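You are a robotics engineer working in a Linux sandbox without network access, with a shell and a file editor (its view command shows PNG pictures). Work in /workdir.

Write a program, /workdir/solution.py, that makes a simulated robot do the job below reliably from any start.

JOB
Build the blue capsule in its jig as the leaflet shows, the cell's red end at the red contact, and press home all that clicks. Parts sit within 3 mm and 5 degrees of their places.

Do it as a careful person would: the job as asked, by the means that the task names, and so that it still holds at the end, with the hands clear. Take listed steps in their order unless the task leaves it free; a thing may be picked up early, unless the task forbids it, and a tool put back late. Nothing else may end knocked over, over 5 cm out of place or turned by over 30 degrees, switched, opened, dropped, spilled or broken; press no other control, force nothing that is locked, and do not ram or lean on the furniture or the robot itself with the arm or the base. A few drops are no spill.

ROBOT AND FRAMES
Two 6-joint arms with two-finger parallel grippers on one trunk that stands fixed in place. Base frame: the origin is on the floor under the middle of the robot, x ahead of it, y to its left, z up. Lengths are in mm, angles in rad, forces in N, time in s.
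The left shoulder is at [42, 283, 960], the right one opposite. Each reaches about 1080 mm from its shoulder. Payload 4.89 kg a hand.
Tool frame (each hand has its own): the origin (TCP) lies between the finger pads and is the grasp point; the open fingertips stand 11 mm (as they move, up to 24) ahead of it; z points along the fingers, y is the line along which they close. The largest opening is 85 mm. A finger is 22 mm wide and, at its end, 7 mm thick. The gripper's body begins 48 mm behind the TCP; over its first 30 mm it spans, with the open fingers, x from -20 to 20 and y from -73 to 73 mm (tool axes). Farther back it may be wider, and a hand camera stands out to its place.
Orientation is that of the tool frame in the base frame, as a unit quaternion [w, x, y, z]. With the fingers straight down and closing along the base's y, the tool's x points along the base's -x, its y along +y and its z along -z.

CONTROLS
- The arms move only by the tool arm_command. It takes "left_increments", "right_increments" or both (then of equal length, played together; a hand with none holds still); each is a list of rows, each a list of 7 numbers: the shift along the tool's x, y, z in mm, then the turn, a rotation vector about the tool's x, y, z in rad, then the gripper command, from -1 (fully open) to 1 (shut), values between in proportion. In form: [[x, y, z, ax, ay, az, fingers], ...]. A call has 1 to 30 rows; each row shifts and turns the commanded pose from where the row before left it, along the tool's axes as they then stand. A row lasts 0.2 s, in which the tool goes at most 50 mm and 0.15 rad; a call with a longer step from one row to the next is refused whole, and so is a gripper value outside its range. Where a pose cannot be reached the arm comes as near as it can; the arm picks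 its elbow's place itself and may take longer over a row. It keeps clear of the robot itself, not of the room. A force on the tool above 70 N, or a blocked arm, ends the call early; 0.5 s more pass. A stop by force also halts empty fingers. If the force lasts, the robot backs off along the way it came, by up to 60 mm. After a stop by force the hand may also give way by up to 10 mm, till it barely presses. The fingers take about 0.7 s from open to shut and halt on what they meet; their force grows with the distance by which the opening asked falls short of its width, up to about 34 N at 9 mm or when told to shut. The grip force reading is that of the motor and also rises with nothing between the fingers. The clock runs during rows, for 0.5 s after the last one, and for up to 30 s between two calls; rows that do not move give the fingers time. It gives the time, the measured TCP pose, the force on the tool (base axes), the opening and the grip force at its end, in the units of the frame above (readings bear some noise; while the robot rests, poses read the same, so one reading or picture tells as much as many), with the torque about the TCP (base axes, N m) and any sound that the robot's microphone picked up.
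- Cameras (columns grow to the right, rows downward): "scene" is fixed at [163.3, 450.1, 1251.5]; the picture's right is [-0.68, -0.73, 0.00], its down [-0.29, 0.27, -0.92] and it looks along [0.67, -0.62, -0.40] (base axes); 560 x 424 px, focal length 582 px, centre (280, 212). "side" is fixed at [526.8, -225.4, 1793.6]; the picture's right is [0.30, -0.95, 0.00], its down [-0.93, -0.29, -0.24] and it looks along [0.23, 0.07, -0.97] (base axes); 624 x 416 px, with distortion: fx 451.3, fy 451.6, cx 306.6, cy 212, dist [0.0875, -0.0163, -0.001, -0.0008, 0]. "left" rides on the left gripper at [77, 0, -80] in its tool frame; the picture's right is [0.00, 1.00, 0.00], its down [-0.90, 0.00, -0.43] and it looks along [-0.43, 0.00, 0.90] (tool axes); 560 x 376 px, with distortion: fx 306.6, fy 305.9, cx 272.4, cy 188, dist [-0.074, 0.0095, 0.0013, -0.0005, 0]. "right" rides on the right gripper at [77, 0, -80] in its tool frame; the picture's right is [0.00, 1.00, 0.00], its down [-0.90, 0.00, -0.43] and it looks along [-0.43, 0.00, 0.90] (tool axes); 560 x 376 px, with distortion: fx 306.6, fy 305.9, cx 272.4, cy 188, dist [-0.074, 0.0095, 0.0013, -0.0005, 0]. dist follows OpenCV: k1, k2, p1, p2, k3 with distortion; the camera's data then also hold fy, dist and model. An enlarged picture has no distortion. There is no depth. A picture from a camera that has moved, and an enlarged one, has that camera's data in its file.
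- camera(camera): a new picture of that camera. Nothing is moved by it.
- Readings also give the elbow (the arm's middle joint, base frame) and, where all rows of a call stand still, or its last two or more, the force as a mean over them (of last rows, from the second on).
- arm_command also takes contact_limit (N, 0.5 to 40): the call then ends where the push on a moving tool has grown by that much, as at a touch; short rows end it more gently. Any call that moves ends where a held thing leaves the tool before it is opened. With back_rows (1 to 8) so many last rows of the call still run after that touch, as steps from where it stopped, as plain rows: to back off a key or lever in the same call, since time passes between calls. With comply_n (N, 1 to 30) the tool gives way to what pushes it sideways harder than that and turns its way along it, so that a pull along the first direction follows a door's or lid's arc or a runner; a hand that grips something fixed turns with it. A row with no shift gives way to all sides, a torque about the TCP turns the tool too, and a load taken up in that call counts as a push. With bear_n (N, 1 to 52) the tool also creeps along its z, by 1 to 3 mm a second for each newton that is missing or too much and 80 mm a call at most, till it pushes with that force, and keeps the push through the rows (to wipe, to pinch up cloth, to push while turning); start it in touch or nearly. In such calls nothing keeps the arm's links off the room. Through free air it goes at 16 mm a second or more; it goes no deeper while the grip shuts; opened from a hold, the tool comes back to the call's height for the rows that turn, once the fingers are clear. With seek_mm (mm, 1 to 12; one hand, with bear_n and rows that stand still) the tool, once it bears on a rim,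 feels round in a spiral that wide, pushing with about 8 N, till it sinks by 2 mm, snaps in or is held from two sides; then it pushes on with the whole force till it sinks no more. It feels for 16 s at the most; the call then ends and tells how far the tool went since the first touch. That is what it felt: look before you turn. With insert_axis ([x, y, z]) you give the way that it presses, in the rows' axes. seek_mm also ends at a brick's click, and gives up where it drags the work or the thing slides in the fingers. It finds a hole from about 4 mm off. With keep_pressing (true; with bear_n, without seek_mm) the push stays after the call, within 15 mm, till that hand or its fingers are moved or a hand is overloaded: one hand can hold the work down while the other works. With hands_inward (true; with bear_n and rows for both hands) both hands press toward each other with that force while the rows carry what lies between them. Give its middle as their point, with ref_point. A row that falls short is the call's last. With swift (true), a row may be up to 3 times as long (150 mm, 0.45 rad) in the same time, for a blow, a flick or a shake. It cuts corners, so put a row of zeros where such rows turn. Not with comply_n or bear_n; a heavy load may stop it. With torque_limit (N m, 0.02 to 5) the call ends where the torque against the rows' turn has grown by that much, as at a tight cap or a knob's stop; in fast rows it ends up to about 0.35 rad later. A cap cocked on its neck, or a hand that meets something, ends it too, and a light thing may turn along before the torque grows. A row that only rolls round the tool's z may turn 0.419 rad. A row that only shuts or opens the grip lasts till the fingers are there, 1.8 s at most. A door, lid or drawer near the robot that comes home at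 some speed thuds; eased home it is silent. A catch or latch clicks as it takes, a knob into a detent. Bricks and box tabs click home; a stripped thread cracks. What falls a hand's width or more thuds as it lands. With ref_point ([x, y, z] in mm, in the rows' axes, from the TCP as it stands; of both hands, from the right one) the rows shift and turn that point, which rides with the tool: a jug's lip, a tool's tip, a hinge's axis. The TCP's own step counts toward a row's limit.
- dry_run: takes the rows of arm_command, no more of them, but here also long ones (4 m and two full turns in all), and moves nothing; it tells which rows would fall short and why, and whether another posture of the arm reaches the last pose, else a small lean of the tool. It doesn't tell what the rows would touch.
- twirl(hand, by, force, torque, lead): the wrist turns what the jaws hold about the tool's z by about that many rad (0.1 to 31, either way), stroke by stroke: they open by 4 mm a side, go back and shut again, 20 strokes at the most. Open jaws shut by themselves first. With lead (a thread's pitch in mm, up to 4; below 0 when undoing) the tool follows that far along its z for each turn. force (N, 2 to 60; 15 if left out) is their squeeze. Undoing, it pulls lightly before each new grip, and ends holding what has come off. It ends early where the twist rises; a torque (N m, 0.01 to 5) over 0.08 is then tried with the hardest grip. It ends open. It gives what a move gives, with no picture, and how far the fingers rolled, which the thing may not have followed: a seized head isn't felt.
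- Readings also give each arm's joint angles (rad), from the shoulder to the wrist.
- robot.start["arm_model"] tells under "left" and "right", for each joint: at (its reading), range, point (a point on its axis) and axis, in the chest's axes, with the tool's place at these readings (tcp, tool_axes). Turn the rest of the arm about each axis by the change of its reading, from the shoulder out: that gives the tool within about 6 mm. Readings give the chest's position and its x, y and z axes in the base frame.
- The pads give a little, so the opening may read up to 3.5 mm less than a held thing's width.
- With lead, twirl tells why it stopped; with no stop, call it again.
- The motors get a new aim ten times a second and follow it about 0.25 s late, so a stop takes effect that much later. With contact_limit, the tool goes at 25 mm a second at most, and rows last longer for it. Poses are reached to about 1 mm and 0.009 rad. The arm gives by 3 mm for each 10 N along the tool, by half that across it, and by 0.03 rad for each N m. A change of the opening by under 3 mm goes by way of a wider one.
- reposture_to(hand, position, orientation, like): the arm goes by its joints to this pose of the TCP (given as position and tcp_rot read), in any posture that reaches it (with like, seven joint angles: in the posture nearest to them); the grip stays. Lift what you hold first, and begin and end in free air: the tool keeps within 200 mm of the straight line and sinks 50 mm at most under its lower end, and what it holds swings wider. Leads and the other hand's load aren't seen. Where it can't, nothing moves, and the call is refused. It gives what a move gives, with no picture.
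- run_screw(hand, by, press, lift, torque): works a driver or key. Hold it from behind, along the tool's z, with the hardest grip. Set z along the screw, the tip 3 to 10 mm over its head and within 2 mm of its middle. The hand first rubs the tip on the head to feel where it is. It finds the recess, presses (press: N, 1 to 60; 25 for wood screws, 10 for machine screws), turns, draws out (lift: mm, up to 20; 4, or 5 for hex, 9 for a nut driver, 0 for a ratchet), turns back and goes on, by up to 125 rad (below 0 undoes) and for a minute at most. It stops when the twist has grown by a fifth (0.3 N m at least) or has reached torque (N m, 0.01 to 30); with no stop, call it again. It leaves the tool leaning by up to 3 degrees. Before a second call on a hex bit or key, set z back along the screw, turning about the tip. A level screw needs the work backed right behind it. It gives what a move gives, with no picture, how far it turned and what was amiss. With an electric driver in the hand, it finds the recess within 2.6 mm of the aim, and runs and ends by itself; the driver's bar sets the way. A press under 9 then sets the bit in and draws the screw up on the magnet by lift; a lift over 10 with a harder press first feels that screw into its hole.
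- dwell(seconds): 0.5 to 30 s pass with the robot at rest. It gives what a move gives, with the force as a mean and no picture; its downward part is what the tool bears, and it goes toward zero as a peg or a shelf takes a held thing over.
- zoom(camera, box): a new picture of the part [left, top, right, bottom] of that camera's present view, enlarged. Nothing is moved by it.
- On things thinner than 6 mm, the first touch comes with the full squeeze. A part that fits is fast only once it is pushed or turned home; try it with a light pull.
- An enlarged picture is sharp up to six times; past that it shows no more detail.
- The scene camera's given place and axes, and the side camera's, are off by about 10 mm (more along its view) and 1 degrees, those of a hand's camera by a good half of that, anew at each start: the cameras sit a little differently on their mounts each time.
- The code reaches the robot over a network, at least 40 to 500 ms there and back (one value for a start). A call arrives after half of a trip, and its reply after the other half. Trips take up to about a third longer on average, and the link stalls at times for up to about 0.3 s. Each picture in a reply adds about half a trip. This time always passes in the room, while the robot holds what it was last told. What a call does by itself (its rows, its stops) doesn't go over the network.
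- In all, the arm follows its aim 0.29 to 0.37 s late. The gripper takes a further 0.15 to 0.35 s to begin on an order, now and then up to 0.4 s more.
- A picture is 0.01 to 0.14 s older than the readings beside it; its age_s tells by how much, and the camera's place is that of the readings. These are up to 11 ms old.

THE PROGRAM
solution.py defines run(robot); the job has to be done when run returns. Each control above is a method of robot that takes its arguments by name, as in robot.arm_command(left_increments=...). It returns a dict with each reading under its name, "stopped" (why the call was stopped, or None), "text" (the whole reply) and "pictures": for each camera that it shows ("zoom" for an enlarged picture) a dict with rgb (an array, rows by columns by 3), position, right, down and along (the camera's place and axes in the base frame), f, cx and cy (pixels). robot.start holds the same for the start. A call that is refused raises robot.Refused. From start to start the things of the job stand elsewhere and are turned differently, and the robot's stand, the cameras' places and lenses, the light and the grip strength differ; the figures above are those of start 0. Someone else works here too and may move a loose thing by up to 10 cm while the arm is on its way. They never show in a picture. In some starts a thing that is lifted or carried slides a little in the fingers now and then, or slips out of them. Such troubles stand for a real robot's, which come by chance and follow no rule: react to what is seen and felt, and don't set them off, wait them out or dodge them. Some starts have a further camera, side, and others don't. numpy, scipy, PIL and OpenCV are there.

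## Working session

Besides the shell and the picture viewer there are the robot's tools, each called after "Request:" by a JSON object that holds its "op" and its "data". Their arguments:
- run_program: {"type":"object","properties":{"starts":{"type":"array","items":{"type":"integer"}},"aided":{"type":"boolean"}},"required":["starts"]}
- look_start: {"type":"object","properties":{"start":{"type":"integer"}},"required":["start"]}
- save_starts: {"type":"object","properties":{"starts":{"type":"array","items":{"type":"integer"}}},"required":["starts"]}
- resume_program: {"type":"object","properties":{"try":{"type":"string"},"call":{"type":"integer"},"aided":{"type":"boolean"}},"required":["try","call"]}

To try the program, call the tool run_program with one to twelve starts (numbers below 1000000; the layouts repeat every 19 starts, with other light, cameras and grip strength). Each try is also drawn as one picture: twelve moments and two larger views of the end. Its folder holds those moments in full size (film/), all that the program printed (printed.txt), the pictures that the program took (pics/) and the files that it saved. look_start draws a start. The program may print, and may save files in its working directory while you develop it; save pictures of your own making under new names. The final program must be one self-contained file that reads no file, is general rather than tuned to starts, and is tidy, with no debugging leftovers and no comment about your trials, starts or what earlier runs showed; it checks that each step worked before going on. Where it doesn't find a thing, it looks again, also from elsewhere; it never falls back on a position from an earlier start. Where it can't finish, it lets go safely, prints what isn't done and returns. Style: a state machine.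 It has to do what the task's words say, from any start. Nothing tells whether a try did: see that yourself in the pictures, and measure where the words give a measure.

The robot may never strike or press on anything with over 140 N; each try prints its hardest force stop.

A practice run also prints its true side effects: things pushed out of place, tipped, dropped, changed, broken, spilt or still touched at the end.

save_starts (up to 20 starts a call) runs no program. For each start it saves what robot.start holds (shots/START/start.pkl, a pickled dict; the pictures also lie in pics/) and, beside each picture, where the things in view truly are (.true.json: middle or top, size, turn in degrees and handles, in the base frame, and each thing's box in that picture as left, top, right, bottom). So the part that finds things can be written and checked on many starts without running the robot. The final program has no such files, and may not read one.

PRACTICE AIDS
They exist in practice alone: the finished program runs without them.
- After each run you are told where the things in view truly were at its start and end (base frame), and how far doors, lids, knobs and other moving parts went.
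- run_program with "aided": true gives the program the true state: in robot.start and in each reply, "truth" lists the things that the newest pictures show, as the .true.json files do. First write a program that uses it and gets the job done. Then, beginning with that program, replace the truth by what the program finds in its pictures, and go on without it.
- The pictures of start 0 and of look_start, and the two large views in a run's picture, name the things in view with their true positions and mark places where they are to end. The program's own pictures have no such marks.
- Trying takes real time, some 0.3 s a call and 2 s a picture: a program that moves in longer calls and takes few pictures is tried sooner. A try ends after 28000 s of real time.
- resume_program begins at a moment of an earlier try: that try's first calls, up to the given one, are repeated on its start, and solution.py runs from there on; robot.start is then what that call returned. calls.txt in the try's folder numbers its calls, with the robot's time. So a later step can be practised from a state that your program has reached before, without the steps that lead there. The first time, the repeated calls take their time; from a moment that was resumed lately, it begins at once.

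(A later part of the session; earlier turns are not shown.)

```bash
cd /workdir && cat src/28_kinds.py src/30_vision.py src/35_recognise.py
```

```text
# ------------------------------------------------------------------------ kinds of part

Hold = collections.namedtuple("Hold", "centre halves azimuths")
Grasps = collections.namedtuple("Grasps", "tools width costs")


class Kind:
    """A sort of thing: its model, the turns that leave it the same, and where to grip it.

    The hold is a box or a cylinder of the model, with the directions to close on it from.
    Its rest is the way up in which it is built in.
    """

    def __init__(self, name, faces, paints, hold=None, turned=False, half_turn=None, most_lean=1.1, rest=pose()):
        self.name, self.paints, self.hold = name, paints, hold
        self.turned, self.most_lean, self.rest = turned, most_lean, rest
        self.round = turned or bool(hold) and len(hold.azimuths) > 4
        self.shape = Shape(faces)
        centre = hold.centre if hold else self.shape.middle
        self.flips = pose(centre) @ spin(np.pi * np.eye(3)) @ inverse(pose(centre))
        self.twins = np.array([pose()] + ([] if half_turn is None else [self.flips[np.argmax(half_turn)]]))
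        spins = spin(around(24 if turned else 1)[:, None] * Z)
        self.symmetries = (self.twins[:, None] @ spins).reshape(-1, 4, 4)

    def nearest(self, at, other, by_sight=False):
        """Of the poses that are, or only look, just like this one, that which is turned most like the other."""
        twins = at @ self.twins
        if self.turned or by_sight and self.round:
            twins = np.array([pose(twin[:3, 3], swing(other[:3, 2], twin[:3, 2]) @ other[:3, :3])
                              for twin in twins])
        return twins[np.argmax((twins[:, :3, :3] * other[:3, :3]).sum((1, 2)))]

    def offset(self, at, goal):
        """How far a pose's middle is from the goal's, and by what angle it is turned."""
        goal = self.nearest(goal, at)
        return (apply(at, self.shape.middle) - apply(goal, self.shape.middle),
                length(rotvec(at[:3, :3] @ goal[:3, :3].T)))

    def alike(self, at, other, distance, angle):
        shift, twist = self.offset(at, other)
        return length(shift) < distance and twist < angle

    def turns(self):
        """Ways in which it might lie, to begin a search with."""
        if self.shape.radius > 60:
            return turn(around(40)[:, None] * Z)
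        if self.round:
            ups = np.r_[all_directions(72), direction(around(24))]
            return np.array([swing(Z, up) for up in ups])
        ups = np.r_[np.eye(3), -np.eye(3), direction(around(8), 0.5), direction(around(4), 1.05)]
        return np.concatenate([turn(around(18)[:, None] * Z) @ swing(up, Z) for up in ups])

    def grasps(self):
        """Sets of tool poses, in the model's frame, at which the pads have a good hold from above."""
        return [self.grasps_from(azimuth, inverse(self.rest)) for azimuth in self.hold.azimuths]

    def odd_grasps(self):
        """The same from the side and from below."""
        return [self.grasps_from(azimuth, spin(Y * np.pi / 2 * quarters) @ inverse(self.rest))
                for azimuth in self.hold.azimuths for quarters in (1, 2)]

    def grasps_from(self, azimuth, facing):
        flat = not self.round
        half_x, half_y, half_z = np.abs(turn(Z * azimuth * flat) @ self.hold.halves)
        tip = tip_length(2 * half_y)
        leans = np.arange(-6, 7) * np.radians(11.25)
        lean, depth, side = grid(leans[np.abs(leans) <= self.most_lean],
                                 np.arange(-half_z + 4, half_z + 8, max(1.1, half_z / 6)), np.arange(-12, 13, 3))
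        tools = (facing @ spin(lean[:, None] * Y) @ pose(axes=axes_from(Y, -Z))
                 @ pose(side[:, None] * X + (depth - tip)[:, None] * Z))
        face = np.stack(grid(np.linspace(-half_x, half_x, 15) * flat, [0], np.linspace(-half_z, half_z, 41)), -1)
        touch = apply(inverse(tools), face)
        beyond = np.abs(touch[..., ::2] - [0, tip - PAD_LENGTH / 2]) - [PAD_HALF_WIDTH, PAD_LENGTH / 2]
        covered = length(np.maximum(beyond + PAD_CORNER, 0)) < PAD_CORNER - 0.5
        count = np.maximum(covered.sum(1), 1)[:, None]
        middle = np.einsum("gn,gni->gi", covered, touch) / count
        span = np.sqrt(12 * (covered * length(touch - middle[:, None]) ** 2 / count).sum(1))
        bite = tip - middle[:, 2]
        costs = 12 / np.clip(span, 1, 16) + 5 / np.clip(bite, 1, 6) + 0.06 * np.abs(middle[:, 0]) + 0.02 * np.abs(side)
        tools = pose(self.hold.centre, turn(Z * azimuth)) @ tools
        good = np.flatnonzero((span > 4) & (bite > 2) & (np.abs(middle[:, 0]) < 8.5))
        own = apply(inverse(tools[good]), np.r_[self.shape.points[:300], thinned(self.shape.edge_points, 300)])
        clear = np.ones(len(good), bool)
        for at, halves in finger_boxes(2 * half_y + 4) + body_boxes(2 * half_y + 4):
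            clear &= ~(np.abs(apply(inverse(at), own)) < np.add(halves, 1)).all(-1).any(-1)
        return Grasps(tools[good[clear]], 2 * half_y, costs[good[clear]])


LOWER_SHELL = Kind("lower shell", lower_shell_faces(), ["blue"])
CELL = Kind("cell", cell_faces(), ["green"], Hold((0, 0, 32.4), (8.95, 8.95, 11), [0]),
            turned=True, most_lean=0.8, rest=spin(Y * np.pi / 2))
SENSOR = Kind("sensor", sensor_faces(), ["brass", "gloss black"], Hold((0, 0, 17), (10.95, 10.95, 16), [0]), turned=True)
CARTRIDGE = Kind("drying cartridge", cartridge_faces(), ["orange", "white"], Hold((0, 0, 18), (7, 7, 17), [0]),
                 turned=True, half_turn=X)
BUFFER = Kind("rubber buffer", buffer_faces(), ["black"], Hold((0, 0, 18), (11.5, 11.5, 17.5), [0]),
              turned=True, half_turn=X)
BOARD = Kind("logger board", board_faces(), ["green"], Hold((-23.06, 0, 7.6), (9.65, 8.7, 6.1), around(4)))
RADIO = Kind("radio module", radio_faces(), ["red"], Hold((0, 0, 11.2), (9.8, 7.3, 5.25), around(4)))
BEEPER = Kind("beeper module", beeper_faces(), ["black"], Hold((0, 0, 10.7), (6.97, 6.97, 4.4), around(12) / 2),
              half_turn=Z)
UPPER_SHELL = Kind("upper shell", upper_shell_faces(), ["blue"], Hold((0, 0, 8), (14, 28.75, 8), [0]),
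                   half_turn=Z, most_lean=0.65)
PIN = Kind("push pin", pin_faces(), ["grey"], Hold((0, 0, 17.9), (6.96, 6.96, 3.6), [0]), turned=True)
BUNG = Kind("rubber bung", bung_faces(), ["black"], Hold((0, 0, 10.1), (9.47, 9.47, 3.4), [0]), turned=True)
BLOCKS = [Kind("kitting block", box("black", 0, 0, x, y, 0, 18)[:-1] + patch("slate", 0, 0, 18, x, y), ["slate"],
               half_turn=Z) for x, y in ((75, 70), (85, 95))]
SHELL_HULL = Shape(loft("blue", capsule_rings(LOWER_WALL)), 2)
JIG = Kind("jig", jig_faces(), ["steel"])
PARTS = [CELL, SENSOR, CARTRIDGE, BUFFER, BOARD, RADIO, BEEPER, UPPER_SHELL, PIN, BUNG]
# ---------------------------------------------------------------------------- pictures

VIEW_SLIP = 0.0006  # rad by which a whole picture may be off, as the arm is not quite stiff
PLAIN, SHADY = (1.0,), (1.0, 0.6, 0.35)  # how brightly things are lit in the open, and in the fingers or the shell


class Camera:
    """A hand camera.

    Calibration finds its error, which is how it truly sits on its mount, and its offset,
    by which the readings of its arm differ from those of the other.
    """

    def __init__(self, picture):
        self.size = np.array(picture["rgb"].shape[1::-1], float)
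        self.focal = picture["f"]
        self.centre = np.array([picture["cx"], picture["cy"]])
        self.bulge = np.asarray(picture.get("dist", (0, 0)))[:2]
        self.error, self.offset = pose(), np.zeros(3)
        self.table_colour = np.median(picture["rgb"], (0, 1))

    @property
    def mount(self):
        return CAMERA_MOUNT @ self.error

    def box(self, tool, point, span):
        """The part of the picture that shows a point and span mm round it."""
        seen = apply(inverse(tool @ self.mount), point)
        ray = seen[:2] / seen[2]
        ray = ray * (1 + self.bulge[0] * (ray @ ray) + self.bulge[1] * (ray @ ray) ** 2)
        half = self.size / 2 * np.clip(span * self.focal / seen[2] / self.size[1], 1 / 6, 1)
        middle = np.clip(self.centre + self.focal * ray, half, self.size - half)
        return np.r_[np.maximum(middle - half, 0), np.minimum(middle + half, self.size)]


def tool_pose(picture):
    return pose(picture["position"], axes_from(picture["down"], picture["along"])) @ inverse(CAMERA_MOUNT)


def likeness(tones, paint):
    """From 0 to 1: how well these tones fit a paint, or an array of paints."""
    off, line = (tones - SHADES[paint]) / SPREADS[paint], ((GLARES - SHADES) / SPREADS)[paint]
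    along, span = dot(off, line), dot(line, line)
    share = np.clip(along / span, 0, 1)
    miss = (dot(off, off) - share * (2 * along - share * span)) / 10
    return 1 / (1 + miss * miss * miss)


class View:
    """One undistorted picture of a hand camera. Its screens are triangles that hide things."""

    def __init__(self, camera, picture, screens):
        self.camera, self.picture, self.tool = camera, picture, tool_pose(picture)
        self.hands = self.screens = screens
        self.focal = picture["f"]
        self.size = np.array(picture["rgb"].shape[1::-1])
        self.centre = np.array([picture["cx"], picture["cy"]]) - 0.5
        self.image = cv2.GaussianBlur(picture["rgb"].astype(np.uint16) * 256, (0, 0), 0.7)
        self.lights = PLAIN
        self.gauge_exposure()

    def gauge_exposure(self):
        """Where much of the table shows, its brightness tells how the picture was exposed."""
        self.exposure = 1.0
        tones = self.tones(self.image[::6, ::6].reshape(-1, 3) / np.float32(256))
        table = likeness(tones * np.float32([0.9, 1, 1]), PAINT["table"]) > 0.5
        if table.mean() > 0.15:
            self.exposure = float(np.exp(np.percentile(tones[table, 0], 60)))

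    @property
    def at(self):
        return shifted(self.tool @ self.camera.mount, self.camera.offset)

    @property
    def eye(self):
        return self.at[:3, 3]

    def pixels(self, points):
        seen = apply(inverse(self.at), points)
        return self.centre + self.focal * seen[..., :2] / np.maximum(seen[..., 2:], 1)

    def rays(self, pixels):
        flat = (np.asarray(pixels, float) - self.centre) / self.focal
        return unit(np.concatenate([flat, np.ones_like(flat[..., :1])], -1)) @ self.at[:3, :3].T

    def on_level(self, pixels, height):
        rays = self.rays(pixels)
        return self.eye + rays * (height - self.eye[2]) / np.minimum(rays[..., 2:], -1e-3)

    def inside(self, pixels):
        return ((pixels > 3) & (pixels < self.size - 4)).all(-1)

    def shows(self, points):
        """Which points lie in the picture with nothing known in front of them."""
        pixels = self.pixels(points)
        a, b, c = self.pixels(self.screens.reshape(-1, 3)).reshape(-1, 3, 2).transpose(1, 0, 2)
        near = ((np.minimum(np.minimum(a, b), c) < pixels.max(0, initial=0))
                & (np.maximum(np.maximum(a, b), c) > pixels.min(0, initial=np.inf))).all(1)
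        return self.inside(pixels) & ~hidden(points - self.eye, self.screens[near] - self.eye, 1.0)

    def colours(self, pixels):
        return cv2.remap(self.image, pixels.astype(np.float32), None, cv2.INTER_LINEAR,
                         borderMode=cv2.BORDER_REPLICATE) / np.float32(256)

    def tones(self, colours):
        logs = np.log((colours / np.float32(self.exposure * self.camera.table_colour) + 0.08) / 1.08)
        return logs @ np.array([[1 / 3, 1, 0], [1 / 3, -1, -1], [1 / 3, 0, 1]], np.float32)

    def fits(self, colours, *paints):
        """How well these colours fit each of the paints, in whichever light suits them best."""
        tones = self.tones(np.stack([colours / np.float32(light) for light in self.lights]))
        return [likeness(tones, paint).max(0) for paint in paints]


# ----------------------------------------------------------------------------- fitting

class Trace:
    """A shape's visible edges in one view, each matched with an edge of the picture."""

    def __init__(self, shape, view, at, most=320):
        self.shape, self.view = shape, view
        index, shown, weight = shape.edges_from(apply(inverse(at), view.eye), most)
        clear = view.shows(apply(at, shape.edge_points[index]))
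        self.share = clear.mean() if len(clear) else 0.0
        self.index, self.shown, self.weight = index[clear], shown[clear], weight[clear]
        self.points = shape.edge_points[self.index]
        self.paints = np.where(self.shown, shape.edge_paints[self.index], PAINT["any"])
        self.slip = np.zeros(2)

    def match(self, at, reach):
        """Seeks the best edge up to reach mm to either side of each sample."""
        view, points = self.view, apply(at, self.points)
        pixels = view.pixels(points)
        along = unit(view.pixels(points + 0.1 * self.shape.tangents[self.index] @ at[:3, :3].T) - pixels)
        self.across = along[:, ::-1] * [-1, 1]
        pixels += self.slip
        self.per_mm = view.focal / length(points.mean(0) - view.eye)
        self.reach = max(reach * self.per_mm, 2.0)
        steps = np.arange(-int(self.reach) - 4, int(self.reach) + 5)
        lines = pixels[:, None] + steps[:, None] * self.across[:, None]
        colours = sum(view.colours(lines + side * along[:, None]) for side in (-1.5, 0, 1.5)) / 3
        tones = view.tones(colours)
        light = (colours / 255) ** 2
        slope = length(light[:, 2:] - light[:, :-2])
        before, here, after = slope[:, 1:-3], slope[:, 2:-2], slope[:, 3:-1]
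        change = length((tones[:, 4:-2] - tones[:, 2:-4]) * np.float32([1, 1.5, 1.5])) ** 2
        score = change / (change + 0.05 ** 2) * (0.6 + 0.4 * change / (change + 0.25 ** 2))
        score *= (here >= before) & (here > after)
        beside = np.s_[:, :-6], np.s_[:, 6:]
        for side, fits in enumerate(view.fits(colours, *self.paints.T[..., None])):
            rim = (self.paints[:, side] != PAINT["any"]) & ~self.shown[:, 1 - side]
            score *= (0.1 + 0.9 * fits[beside[side]]) * (1 - 0.3 * fits[beside[1 - side]] * rim[:, None])
        best = np.argmax(score * np.exp(-(steps[3:-3] / self.reach) ** 2), 1)
        row = np.arange(len(best))
        before, here, after = before[row, best], here[row, best], after[row, best]
        self.offset = steps[3:-3][best] + np.clip(
            (after - before) / np.maximum(4 * here - 2 * before - 2 * after, 1e-6), -0.5, 0.5)
        self.found = pixels + self.offset[:, None] * self.across
        self.score = score[row, best]

    def equations(self, at, pivot):
        """Misses in pixels, their weights, and their slopes by the pose and by the camera."""
        view, camera = self.view, self.view.at
        points = apply(at, self.points)
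        seen = apply(inverse(camera), points)
        flat = view.focal * seen[:, :2] / seen[:, 2:]
        miss = dot(flat + view.centre - self.found, self.across)
        slope = np.c_[self.across * view.focal, -dot(flat, self.across)] / seen[:, 2:]
        outer = slope @ camera[:3, :3].T
        weight = self.weight * self.score / (1 + ((miss + self.across @ self.slip) / (0.35 * self.reach)) ** 2)
        return (miss, weight, np.c_[outer, np.cross(points - pivot, outer)],
                np.c_[-slope, -np.cross(seen, slope)])

    def support(self):
        """The share of the edges that the picture bears out."""
        near = np.abs(self.offset) < max(1.2, 0.35 * self.per_mm)
        return np.average(near * np.minimum(self.score / 0.2, 1), weights=self.weight)


def nudged(at, step, pivot):
    return pose(pivot + step[:3], turn(step[3:6])) @ pose(-pivot) @ at


def traces_of(shape, views, at, most=320):
    traces = [Trace(shape, view, at, most) for view in views]
    return [trace for trace in traces if len(trace.index) >= 8]


def refine(shape, views, at, reaches=(3, 2, 1.2, 0.7, 0.4), loose=(20, 20, 20, 1, 1, 1), cameras=(),
           least_share=0.0):
    """Fits a pose, and the errors of these cameras, to the pictures' edges.

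    loose tells how far the pose may be off. Gives the pose and the share of edges found,
    which counts less where the views together show less than least_share of the outline.
    """
    first, traces = at, []
    for number, reach in enumerate(reaches):
        if number % 2 == 0 and (number + 1 < len(reaches) or not traces):
            traces = traces_of(shape, views, at, 600 if cameras else 320)
        if not traces:
            return at, 0.0
        for trace in traces:
            trace.match(at, reach)
        for _ in range(3):
            pivot = apply(at, shape.middle)
            gone = [pivot - apply(first, shape.middle), rotvec(at[:3, :3] @ first[:3, :3].T)]
            spread = [loose]
            for camera in cameras:
                gone += [camera.error[:3, 3], rotvec(camera.error[:3, :3])]
                spread.append([5, 5, 10, 0.01, 0.01, 0.01])
            normal = np.diag(1 / np.concatenate(spread) ** 2)
            pull, slips = normal @ np.concatenate(gone), []
            for trace in traces:
                miss, weight, by_pose, by_camera = trace.equations(at, pivot)
                slopes = np.hstack([by_pose] + [by_camera * (camera is trace.view.camera) for camera in cameras])
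                terms = np.c_[slopes, miss, trace.across]
                sums = terms.T @ (terms * weight[:, None]) / trace.reach ** 2
                slips.append(np.linalg.solve(sums[-2:, -2:] + np.eye(2) / (VIEW_SLIP * trace.view.focal) ** 2,
                                             sums[-2:, :-2]))
                sums = sums[:-2, :-2] - sums[:-2, -2:] @ slips[-1]
                normal += sums[:-1, :-1]
                pull += sums[:-1, -1]
            step = -np.linalg.solve(normal, pull)
            for trace, slip in zip(traces, slips):
                trace.slip = -slip @ np.r_[step, 1]
            at = nudged(at, step, pivot)
            for camera, own in zip(cameras, step[6:].reshape(-1, 6)):
                camera.error = camera.error @ pose(own[:3], turn(own[3:6]))
    for trace in traces:
        trace.match(at, 0.5)
    shares = np.array([trace.share for trace in traces])
    return at, float(shares @ [trace.support() for trace in traces] / max(shares.sum(), least_share))


def anchor(view, shape, at):
    """Shifts a view so that a thing whose pose is known lies where it should. Gives its support."""
    trace = Trace(shape, view, at, 1500)
    if len(trace.index) < 25:
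        return 0.0
    for reach in (1.5, 1.0, 0.6, 0.4):
        trace.match(at, reach)
        for _ in range(3):
            miss, weight, _, _ = trace.equations(at, at[:3, 3])
            weighted = trace.across.T * weight
            trace.slip = -np.linalg.solve(weighted @ trace.across + 0.3 * np.eye(2), weighted @ miss)
    trace.match(at, 0.5)
    if trace.support() > 0.4:
        view.centre = view.centre + trace.slip
    return trace.support()


def colour_fit(shape, views, at):
    """The share of a shape's visible surface that has the right colour."""
    fits = [np.zeros(1)]
    for view in views:
        index = shape.surface_from(apply(inverse(at), view.eye), 200)
        index = index[view.shows(apply(at, shape.points[index]))]
        if len(index):
            colours = view.colours(view.pixels(apply(at, shape.points[index]))[None])[0]
            fits += view.fits(colours, shape.paints[index])
    return float(np.concatenate(fits).mean())


# --------------------------------------------------------------------------- searching

class Patch:
    """What a view shows round one place, as coarse maps of edges and paints to score poses by."""

    SIZE = 128
    BLURS = (4.0, 2.2, 1.2)

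    def __init__(self, view, place, half_span):
        self.at = pose(view.eye, axes_from(view.at[:3, 1], place - view.eye))
        self.focal = np.float32(length(place - view.eye) * self.SIZE / 2 / half_span)
        rows, columns = (np.indices((2 * self.SIZE,) * 2) + 0.5 - self.SIZE) / (2 * self.focal)
        rays = np.stack([columns, rows, np.ones_like(rows)], -1)
        points = apply(self.at, rays * length(place - view.eye))
        colours = cv2.resize(view.colours(view.pixels(points)), (self.SIZE,) * 2, interpolation=cv2.INTER_AREA)
        clear = view.shows(points[4::8, 4::8].reshape(-1, 3)).reshape(self.SIZE // 4, -1)
        clear = np.kron(clear, np.ones((4, 4), np.float32))
        self.paints = np.stack(view.fits(colours, *PAINT.values())) * clear + 0.5 * (1 - clear)
        field = self.edge_field(view.tones(colours)) * clear[..., None]
        self.edges = [cv2.GaussianBlur(field, (0, 0), blur) * 2.5 * blur for blur in self.BLURS]

    @staticmethod
    def edge_field(tones):
        """Thin edges as vectors of twice their angle, so that both senses count alike."""
        smooth = cv2.GaussianBlur(tones * np.float32([1, 1.5, 1.5]), (0, 0), 0.7)
        across, down = (cv2.Scharr(smooth, cv2.CV_32F, *order) / 32 for order in ((1, 0), (0, 1)))
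        field = np.stack([dot(across, across) - dot(down, down), 2 * dot(across, down)], -1)
        nearby = cv2.GaussianBlur(length(field), (0, 0), 2.0) * 5.5
        return field / (nearby + 0.025 ** 2)[..., None]

    def scores(self, shape, poses, level):
        """For each pose, how well its edges and how well its paints fit."""
        seen = (inverse(self.at) @ poses).astype(np.float32)
        sight = -np.einsum("nij,ni->nj", seen[:, :3, :3], apply(seen, shape.middle))
        points, tangents, weights, paints = (array[np.argmax(sight @ SIGHT_LINES.T, 1)]
                                             for array in shape.sketches)
        points = seen[:, :3, :3] @ points + seen[:, :3, 3:]
        pixels = np.clip(points[:, :2] / points[:, 2:] * self.focal + self.SIZE // 2, 0, self.SIZE - 1)
        columns, rows = pixels.astype(np.int32).transpose(1, 0, 2)
        cells, count = rows * self.SIZE + columns, weights.shape[1]
        x, y = (seen[:, :2, :3] @ tangents).transpose(1, 0, 2)
        field = self.edges[level].reshape(-1, 2).take(cells[:, :count], 0)
        edges = (field[..., 0] * (y * y - x * x) - field[..., 1] * 2 * x * y) / (x * x + y * y + 1e-4)
        return (dot(np.clip(edges, 0, 1), weights),
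                self.paints.take(paints * self.SIZE ** 2 + cells[:, count:]).mean(1))


def search(shape, patches, turns, place, doubt, floor, keep):
    """Likely poses of a shape within about doubt mm of a place, best first, with their scores.

    A pose for each of the turns climbs by random trials; the worse half drops out each round.
    """
    random = np.random.default_rng(0)
    turns = np.resize(turns, (max(len(turns), 96), 3, 3))
    middles, budget = np.tile(place, (len(turns), 1)), max(4 * len(turns), 1200)
    hull = thinned(shape.corners, 40) - shape.middle
    for level, share in ((0, 1), (0, 0.5), (0, 0.3), (1, 0.2), (1, 0.12), (1, 0.08), (2, 0.05), (2, 0.03)):
        steps = random.normal(size=(2, len(turns), max(budget // len(turns), 4), 3))
        steps[:, :, 0] = 0
        tilt = min(0.6 * np.sqrt(share), 0.25) * min(1, 12 / shape.radius) * (share < 1)
        new_middles = (middles[:, None] + steps[0] * share * doubt * 0.6).reshape(-1, 3)
        new_turns = (turn(steps[1] * tilt) @ turns[:, None]).reshape(-1, 3, 3)
        poses = pose(new_middles - new_turns @ shape.middle, new_turns)
        edges, paints = np.mean([patch.scores(shape, poses, level) for patch in patches], 0)
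        sunk = np.maximum(floor - 2 - new_middles[:, 2] - (new_turns[:, 2] @ hull.T).min(1), 0)
        scores = ((0.1 + edges) * paints / (1 + sunk / 10)).reshape(len(turns), -1)
        best = np.arange(len(turns)) * scores.shape[1] + scores.argmax(1)
        best = best[np.argsort(-scores.max(1))[:len(turns) if share == 1 else max(len(turns) // 2, keep)]]
        middles, turns = new_middles[best], new_turns[best]
    return poses[best], scores.ravel()[best]
# ------------------------------------------------------------------------- recognising

LEAST_GRADE, SURE_GRADE = 0.4, 0.7


class Thing:
    """Something of a known kind at a pose; the grade tells how well the pictures bear it out."""

    def __init__(self, kind, at, grade=1.0):
        self.kind, self.at, self.grade = kind, at, grade

    @property
    def middle(self):
        return apply(self.at, self.kind.shape.middle)

    @property
    def lowest(self):
        return apply(self.at, self.kind.shape.corners)[:, 2].min()


def guesses(kind, views, place, doubt, floor, keep=10):
    """Rough fits of a kind near a place, all different and the best first."""
    patches = [Patch(view, place, kind.shape.radius + doubt + 4) for view in views]
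    things = []
    for at, score in zip(*search(kind.shape, patches, kind.turns, place, doubt, floor, keep)):
        if not any(kind.alike(at, thing.at, 2.5, 0.3) for thing in things):
            things.append(Thing(kind, at, score))
    return things


def fitted(kind, views, at, reaches=(2, 1.2, 0.7, 0.4), **options):
    at, support = refine(kind.shape, views, at, reaches, **options)
    return Thing(kind, at, support * colour_fit(kind.shape, views, at))


def recognise(kind, views, place, doubt, floor, terrain=None):
    """The best exact fit of a kind near a place; it may also lie the other way round.

    A thing neither sinks into the floor nor floats over the terrain.
    """
    def fit(at):
        reaches = (6, 4, 2, 1.2, 0.7, 0.4)[2 * (kind.shape.radius < 60):]
        thing = fitted(kind, views, at, reaches, least_share=0.7)
        upside_down = kind.nearest(thing.at, pose())[2, 2] < -0.7
        gap = terrain.headroom(apply(thing.at, kind.shape.points), 2) if terrain else 0
        thing.grade -= 0.1 * max(floor - 2.5 - thing.lowest, 0) + 0.02 * max(gap - 6, 0) + 0.06 * upside_down
        return thing

    rough = guesses(kind, views, place, doubt, floor)
    if rough[0].grade < 0.3:
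        return rough[0]
    best = best_of(fit(thing.at) for thing in rough[:3] if thing.grade > 0.8 * rough[0].grade)
    if best.grade < LEAST_GRADE or kind not in PARTS:
        return best
    return best_of([best] + [fit(best.at @ flip) for flip in kind.flips[:1 if kind.turned else 3]])


def best_of(things):
    return max(things, key=lambda thing: thing.grade)
```

```bash
cd /workdir && cat src/40_arm.py src/45_bench.py src/50_hand.py
```

```text
# -------------------------------------------------------------------------------- arms

UPPER_ARM, FOREARM, WRIST_OFFSET, WRIST_LINK, TOOL_LENGTH = 425.0, 392.0, 134.0, 100.0, 242.0
ROLL_LIMIT = 2.98
FINGERS_DOWN = axes_from(Y, -Z)


class Trouble(Exception):
    """A step did not work as it should; the job may try it again."""


class Arm:
    """One arm with its gripper and camera: kinematics and plain moves."""

    def __init__(self, robot, name):
        self.robot, self.name = robot, name
        start = robot.start
        self.base = np.add(start["chest position"], start["arm_model"][name]["point"][0])
        self.mirror = np.array([1, 1 if name == "right" else -1, 1.0])
        picture = start["pictures"].get(name) or robot.camera(camera=name)["pictures"][name]
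        self.camera = Camera(picture)
        self.bias = tool_pose(picture)[:3, 3] - start[name + "_position"]
        self.clicks = 0
        self.note(start)
        self.aim = self.at.copy()
        self.asked_opening = FULL_OPENING

    def note(self, reply):
        w, x, y, z = reply[self.name + "_tcp_rot"]
        self.at = pose(reply[self.name + "_position"] + self.bias + self.camera.offset,
                       Rotation.from_quat([x, y, z, w]).as_matrix())
        self.opening = reply[self.name + "_width"]
        self.force = np.array(reply[self.name + "_wrist_force"])
        self.clicks += len(re.findall("snap|click", " ".join(re.findall("heard:.*", reply.get("text", "")))))
        self.reply = reply

    def shift_readings(self, shift):
        self.camera.offset = self.camera.offset + shift
        self.at, self.aim = shifted(self.at, shift), shifted(self.aim, shift)

    def own_side(self, at):
        """Poses seen from the first joint, mirrored so that both arms look alike."""
        return ((at[..., :3, 3] - self.base) * self.mirror,
                at[..., :3, :3] * np.outer(self.mirror, self.mirror))

    def angles(self, at):
        """The arm's swivel and the wrist's pitch, bend and roll for these tool poses."""
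        place, axes = self.own_side(at)
        centre = place - TOOL_LENGTH * axes[..., 2]
        swivel = azimuth_of(centre) - np.arcsin(
            WRIST_OFFSET / np.maximum(length(centre[..., :2]), WRIST_OFFSET))
        axes = turn(-swivel[..., None] * Z) @ axes
        pitch = np.arctan2(-axes[..., 0, 2], -axes[..., 2, 2])
        bend = np.arcsin(np.clip(axes[..., 1, 2], -1, 1))
        roll = np.arctan2(axes[..., 1, 0], axes[..., 1, 1])
        return swivel, pitch, bend, roll

    def compose(self, position, pitch, bend, roll):
        """The tool poses at these places with these wrist angles."""
        place = (position - self.base) * self.mirror
        swivel = azimuth_of(place) - np.arcsin(np.clip(
            (WRIST_OFFSET + TOOL_LENGTH * np.sin(bend)) / length(place[..., :2]), -1, 1))
        axes = (turn(swivel[..., None] * Z) @ turn(pitch[..., None] * Y)
                @ turn(bend[..., None] * X) @ FINGERS_DOWN @ turn(roll[..., None] * Z))
        return pose(position, axes * np.outer(self.mirror, self.mirror))

    def wrist_joints(self, at):
        """Centres and axes of the three wrist joints."""
        swivel, pitch, _, _ = self.angles(at)
        across = direction(swivel + np.pi / 2) * self.mirror
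        ahead = direction(swivel, np.pi / 2 + pitch) * self.mirror
        along = at[..., :3, 2]
        third = at[..., :3, 3] - TOOL_LENGTH * along
        second = third - WRIST_LINK * ahead
        return (second - 127 * across, across), (second, ahead), (third, along)

    def spare_reach(self, at):
        """How far the arm could still stretch at these poses; below 0 where it can't be."""
        _, pitch, bend, roll = self.angles(at)
        stretch = length(self.wrist_joints(at)[0][0] - self.base)
        easy = ((np.abs(roll) < ROLL_LIMIT) & (np.abs(bend) < 1.15) & (pitch > -1.7)
                & (pitch < 1.2) & (stretch > 380))
        return np.where(easy, UPPER_ARM + FOREARM - 4 - stretch, -1000)

    def balls(self, at):
        """Centres of balls of 45 mm radius that cover the wrist and the forearm."""
        joints = self.wrist_joints(at)
        centres = [centre + step * axis for centre, axis in joints for step in (-25, 15, 55)]
        wrist, across = joints[0]
        span = wrist - self.base
        stretch = length(span)[..., None]
        part = (UPPER_ARM ** 2 - FOREARM ** 2 + stretch ** 2) / (2 * stretch)
        rise = np.sqrt(np.maximum(UPPER_ARM ** 2 - part ** 2, 0)) * self.mirror[1]
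        elbow = self.base + unit(span) * part + unit(np.cross(span, across)) * rise
        centres += [wrist + (elbow - wrist) * share for share in np.linspace(0.15, 1, 6)]
        centres += [at[..., :3, 3] - back * at[..., :3, 2] for back in (150, 125)]
        return np.stack(centres, -2)

    def path(self, start, goal, step=40.0, split=1):
        """Poses along a straight line, split of them to a row, with the wrist turning evenly."""
        first, last = np.array(self.angles(start)[1:]), np.array(self.angles(goal)[1:])
        shift = goal[:3, 3] - start[:3, 3]
        for count in itertools.count(max(1, int(np.ceil(length(shift) / step)))):
            share = np.linspace(0, 1, count * split + 1)[:, None]
            poses = self.compose(start[:3, 3] + share * shift, *(first + share * (last - first)).T)
            turns = rotvec(poses[:-1, :3, :3].transpose(0, 2, 1) @ poses[1:, :3, :3])
            if length(turns).max() * split < 0.145 or count > 200:
                return poses[1:]

    def follow(self, poses, opening=None, **options):
        """Goes through the poses, a row each. Tells whether the way was cut short."""
        if opening is not None:
            self.asked_opening = float(np.clip(opening, 0, FULL_OPENING))
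        fingers = 1 - 2 * self.asked_opening / FULL_OPENING
        for first in range(0, len(poses), 30):
            rows, began = [], self.aim
            for goal in poses[first:first + 30]:
                step = inverse(self.aim) @ goal
                rows.append([*map(float, step[:3, 3]), *map(float, rotvec(step[:3, :3])), fingers])
                self.aim = goal
            self.note(self.robot.arm_command(**{self.name + "_increments": rows}, **options))
            if self.reply["stopped"]:
                way = unit(self.aim[:3, 3] - began[:3, 3])
                on_line = shifted(began, way * (way @ (self.at[:3, 3] - began[:3, 3])))
                straight = length(on_line[:3, 3] - self.at[:3, 3]) < 3 and "contact_limit" in options
                self.aim = on_line if straight else self.at.copy()
                return True
        return False

    def settle(self):
        """In free air the tool stands where it was told to, but for a little scatter."""
        error = self.at[:3, 3] - self.aim[:3, 3]
        twist = rotvec(self.at[:3, :3] @ self.aim[:3, :3].T)
        gain = np.where(np.abs(error) > 1.8, 0.9, 0.25)
        twist_gain = 0.9 if length(twist) > 0.02 else 0.3
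        self.aim = pose(self.aim[:3, 3] + gain * error, turn(twist_gain * twist) @ self.aim[:3, :3])

    def fly(self, poses, opening=None):
        """Goes through these poses in free air, and eases into the last."""
        poses = [self.aim, *poses]
        last = inverse(poses[-2]) @ poses[-1]
        if length(last[:3, 3]) > 8 or length(rotvec(last[:3, :3])) > 0.03:
            poses.insert(-1, poses[-2] @ pose(0.8 * last[:3, 3], turn(0.8 * rotvec(last[:3, :3]))))
        if self.follow(poses[1:] + poses[-1:], opening):
            raise Trouble(f"the {self.name} arm was stopped: {self.reply['stopped']}")
        self.settle()
        if length(self.at[:3, 3] - poses[-1][:3, 3]) > 12:
            raise Trouble(f"the {self.name} arm fell short of its goal")

    def move(self, goal, opening=None, step=40.0):
        self.fly(self.path(self.aim, goal, step), opening)

    def feel(self, shift, limit, step=2.0):
        """Goes straight on till something pushes back this hard. Tells whether it did."""
        count = int(np.clip(np.ceil(length(shift) / step), 1, 30))
        poses = [shifted(self.aim, shift * share) for share in np.arange(1, count + 1) / count]
        return self.follow(poses, contact_limit=limit)

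    def set_fingers(self, opening):
        self.follow([self.aim], opening)

# ------------------------------------------------------------------------------- bench

USUAL_LEVEL = 750.0  # a workbench's usual height, for the first look only


class Terrain:
    """The height of whatever stands on the table, for each square mm."""

    CORNER, SIZE = np.array([450, -950]), np.array([900, 1600])

    def __init__(self, level, clouds):
        heights = np.full(self.SIZE.prod(), level, np.float32)
        for cloud in clouds:
            np.maximum.at(heights, self.cells(cloud), cloud[:, 2].astype(np.float32))
        self.maps = {0: heights.reshape(self.SIZE)}

    def cells(self, points):
        rows, columns = (np.clip(points[..., i] - (self.CORNER[i] - 0.5), 0, self.SIZE[i] - 1).astype(np.int32)
                         for i in (0, 1))
        return rows * self.SIZE[1] + columns

    def heights(self, points, margin):
        """The greatest height within margin mm of each point."""
        if margin not in self.maps:
            form = cv2.MORPH_ELLIPSE if margin < 25 else cv2.MORPH_RECT
            self.maps[margin] = cv2.dilate(self.maps[0], cv2.getStructuringElement(form, (2 * margin + 1,) * 2))
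        return self.maps[margin].take(self.cells(points))

    def headroom(self, points, margin):
        return (points[..., 2] - self.heights(points, margin)).min(-1)


class Bench:
    """What is known of the table: its level, the leaflet, and the things on it."""

    def __init__(self):
        self.level = USUAL_LEVEL
        self.unseen = 65.0  # how tall the things may be that are not known
        self.table = np.zeros((0, 2))  # the outline of as much of its top as has been seen
        self.leaflet = None
        self.things = []
        self.drawn = None, None

    def extend_table(self, points):
        self.table = cv2.convexHull(np.r_[self.table, points[:, :2]].astype(np.float32))[:, 0]

    def on_table(self, place, margin=0.0):
        return cv2.pointPolygonTest(self.table, (float(place[0]), float(place[1])), True) > margin

    def solids(self, but=()):
        solids = [(thing.kind.shape, thing.at) for thing in self.things if thing not in but]
        return solids + [(self.leaflet, pose())] * (self.leaflet is not None)

    def terrain(self, but=()):
        solids = self.solids(but)
        key = [self.level] + [(id(shape), at.tobytes()) for shape, at in solids]
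        if key != self.drawn[0]:
            self.drawn = key, Terrain(key[0], [apply(at, shape.cloud) for shape, at in solids])
        return self.drawn[1]

    def screen(self, views, place, radius, but=()):
        """Tells the views which known things may hide what lies round a place."""
        for view in views:
            line = np.linspace(place, view.eye, 60)
            view.screens = np.concatenate([view.hands] + [
                apply(at, shape.triangles) - Z for shape, at in self.solids(but)
                if length(line - apply(at, shape.middle)).min() < radius + shape.radius])
        return views
# ------------------------------------------------------------------------------- hands

FLYING_HEIGHT = 20.0


def camera_aims(*angles):
    """Turns of a camera that put its target so many rad right of and below the picture's middle."""
    return turn(np.array([[down, -right, 0] for right, down in angles]))


CAMERA_AIMS = camera_aims((0, -0.15), (0, -0.38), (0, 0.1), (-0.45, -0.2), (0.45, -0.2))


class Hand(Arm):
    """An arm that finds its way over the bench, past the other arm and with its load."""

    def __init__(self, robot, name, bench):
        super().__init__(robot, name)
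        self.bench, self.other = bench, None
        self.home = pose([480, -470, 1050] * self.mirror, FINGERS_DOWN)
        self.load = None  # the thing in the fingers, with its pose in the tool frame
        self.load_width = 0.0

    def bulk(self, at):
        """Centres of balls that cover the hand as well as the wrist and the forearm."""
        hand = np.array([[0, 0, -10], [0, 40, -65], [0, -40, -65], [60, 0, -100]])
        return np.concatenate([self.balls(at), apply(at, hand)], -2)

    def apart(self, at):
        """Whether the arm keeps clear of the other one at these poses."""
        return cKDTree(self.other.bulk(self.other.at)).query(self.bulk(at))[0].min(-1) > 115

    def headroom(self, at, openings):
        """How far all of the arm and its load stay above the things near them."""
        points = [hand_points(opening) for opening in openings]
        if self.load:
            points.append(apply(self.load.at, self.load.kind.shape.points[:200]))
        terrain, points = self.bench.terrain(), apply(at, np.concatenate(points))
        return np.min([terrain.headroom(points, 15), terrain.headroom(self.balls(at), 50) - 45,
                       points[..., 2].min(-1) - self.bench.level - self.bench.unseen], 0)

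    def route(self, goal, opening):
        """Rows that lead to the goal over all that is in between; None if there is no way."""
        halfway = self.path(self.aim, goal, split=2)
        halfway = halfway[len(halfway) // 2 - 1]
        for detour in ([], [(-120, 0, 0)], [(-240, 0, 30)], [(-100, -150, 60)]):
            stops = [self.aim, *(shifted(halfway, shift * self.mirror) for shift in detour), goal]
            way = np.concatenate([stops[:1]] + [self.path(*leg, split=4) for leg in itertools.pairwise(stops)])
            lack = np.maximum(FLYING_HEIGHT - self.headroom(way, {self.opening, opening}), 0)
            away = np.abs(np.arange(0, len(way), 4)[:, None] - np.arange(len(way)))
            lift = (lack - 5 * np.maximum(away - 3, 0)).max(1)
            rows = shifted(way[::4], lift[:, None] * Z)
            if lift.max() < 200 and ((self.spare_reach(rows) > 0) & self.apart(rows))[1:].all():
                rise = self.path(self.aim, rows[0], 25) if lift[0] > 2 else []
                return [*rise, *rows[1:], *(self.path(rows[-1], goal, 25) if lift[-1] else [])]
        return None

    def travel(self, goal, opening=None, insist=True):
        """Flies to the goal; if need be, the other arm makes way first."""
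        rows = self.route(goal, self.opening if opening is None else opening)
        if rows is not None:
            return self.fly(rows, opening)
        if not insist:
            raise Trouble(f"the {self.name} arm finds no clear way")
        self.other.park()
        self.travel(goal, opening, insist=False)

    def park(self):
        if length(self.aim[:3, 3] - self.home[:3, 3]) > 20:
            roll = np.clip(self.angles(self.aim)[3], -2, 2)
            self.travel(self.compose(self.home[:3, 3], *roll * Z), insist=False)

    def vantages(self, point, distances, wish, aims=CAMERA_AIMS):
        """Poses from which the camera has a clear sight of a point, with their costs, best first.

        wish gives a cost for each pose and the direction from the point to its camera.
        """
        azimuth, slant, distance = grid(around(16), [0.02, 0.3, 0.55, 0.8, 1.05, 1.2, 1.3], distances)
        sights = direction(azimuth, slant)
        lines = point + sights[:, None] * np.arange(35, 200, 5)[:, None]
        room = self.bench.terrain().headroom(lines, 4)
        clear = room >= min(0, room.max() - 12)
        sight, roll, aim = grid(np.flatnonzero(clear), around(16), np.arange(len(aims)))
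        sights, distance = sights[sight], distance[sight]
        axes = axes_from(Y + 0.01 * X, -sights) @ turn(roll[:, None] * Z) @ aims[aim]
        tools = pose(point + sights * distance[:, None], axes) @ inverse(self.camera.mount)
        travel = (length(np.transpose(self.angles(tools)[1:]) - self.angles(self.aim)[1:])
                  + length(tools[:, :3, 3] - self.aim[:3, 3]) / 300)
        costs = (wish(tools, sights) + 2 * np.abs(np.log(distance / distances[0])) + 0.15 * travel
                 + 0.3 * angle_between(tools[:, :3, 2], -Z) ** 2 + 0.3 * angle_between(aims[aim, 2], Z))
        order = np.flatnonzero(self.spare_reach(tools) > 8)
        order = order[np.argsort(costs[order])]
        for batch in np.array_split(order, len(order) // 200 + 1):
            free = self.apart(tools[batch]) & (self.headroom(tools[batch], [FULL_OPENING]) > FLYING_HEIGHT)
            yield from zip(costs[batch[free]], tools[batch[free]])

    def go_and_see(self, point, distances, wish, aims=CAMERA_AIMS):
        for _, tool in itertools.islice(self.vantages(point, distances, wish, aims), 0, 200, 8):
            rows = self.route(tool, FULL_OPENING)
            if rows:
                return self.fly(rows, FULL_OPENING)
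        raise Trouble(f"the {self.name} camera can't get a sight of {np.round(point)}")

    def picture(self, box):
        picture = self.robot.zoom(camera=self.name, box=[float(side) for side in box])["pictures"]["zoom"]
        hands = [apply(hand.at, gripper_triangles(hand.opening)) for hand in (self, self.other)]
        return View(self.camera, picture, np.concatenate(hands))

    def faces(self, point):
        return angle_between(apply(inverse(self.at @ self.camera.mount), point), Z) < 0.6

    def look(self, point, span, lights=PLAIN):
        """A picture of what lies round a point, span mm high."""
        view = self.picture(self.camera.box(self.at, point, span))
        view.lights = lights
        return view
```

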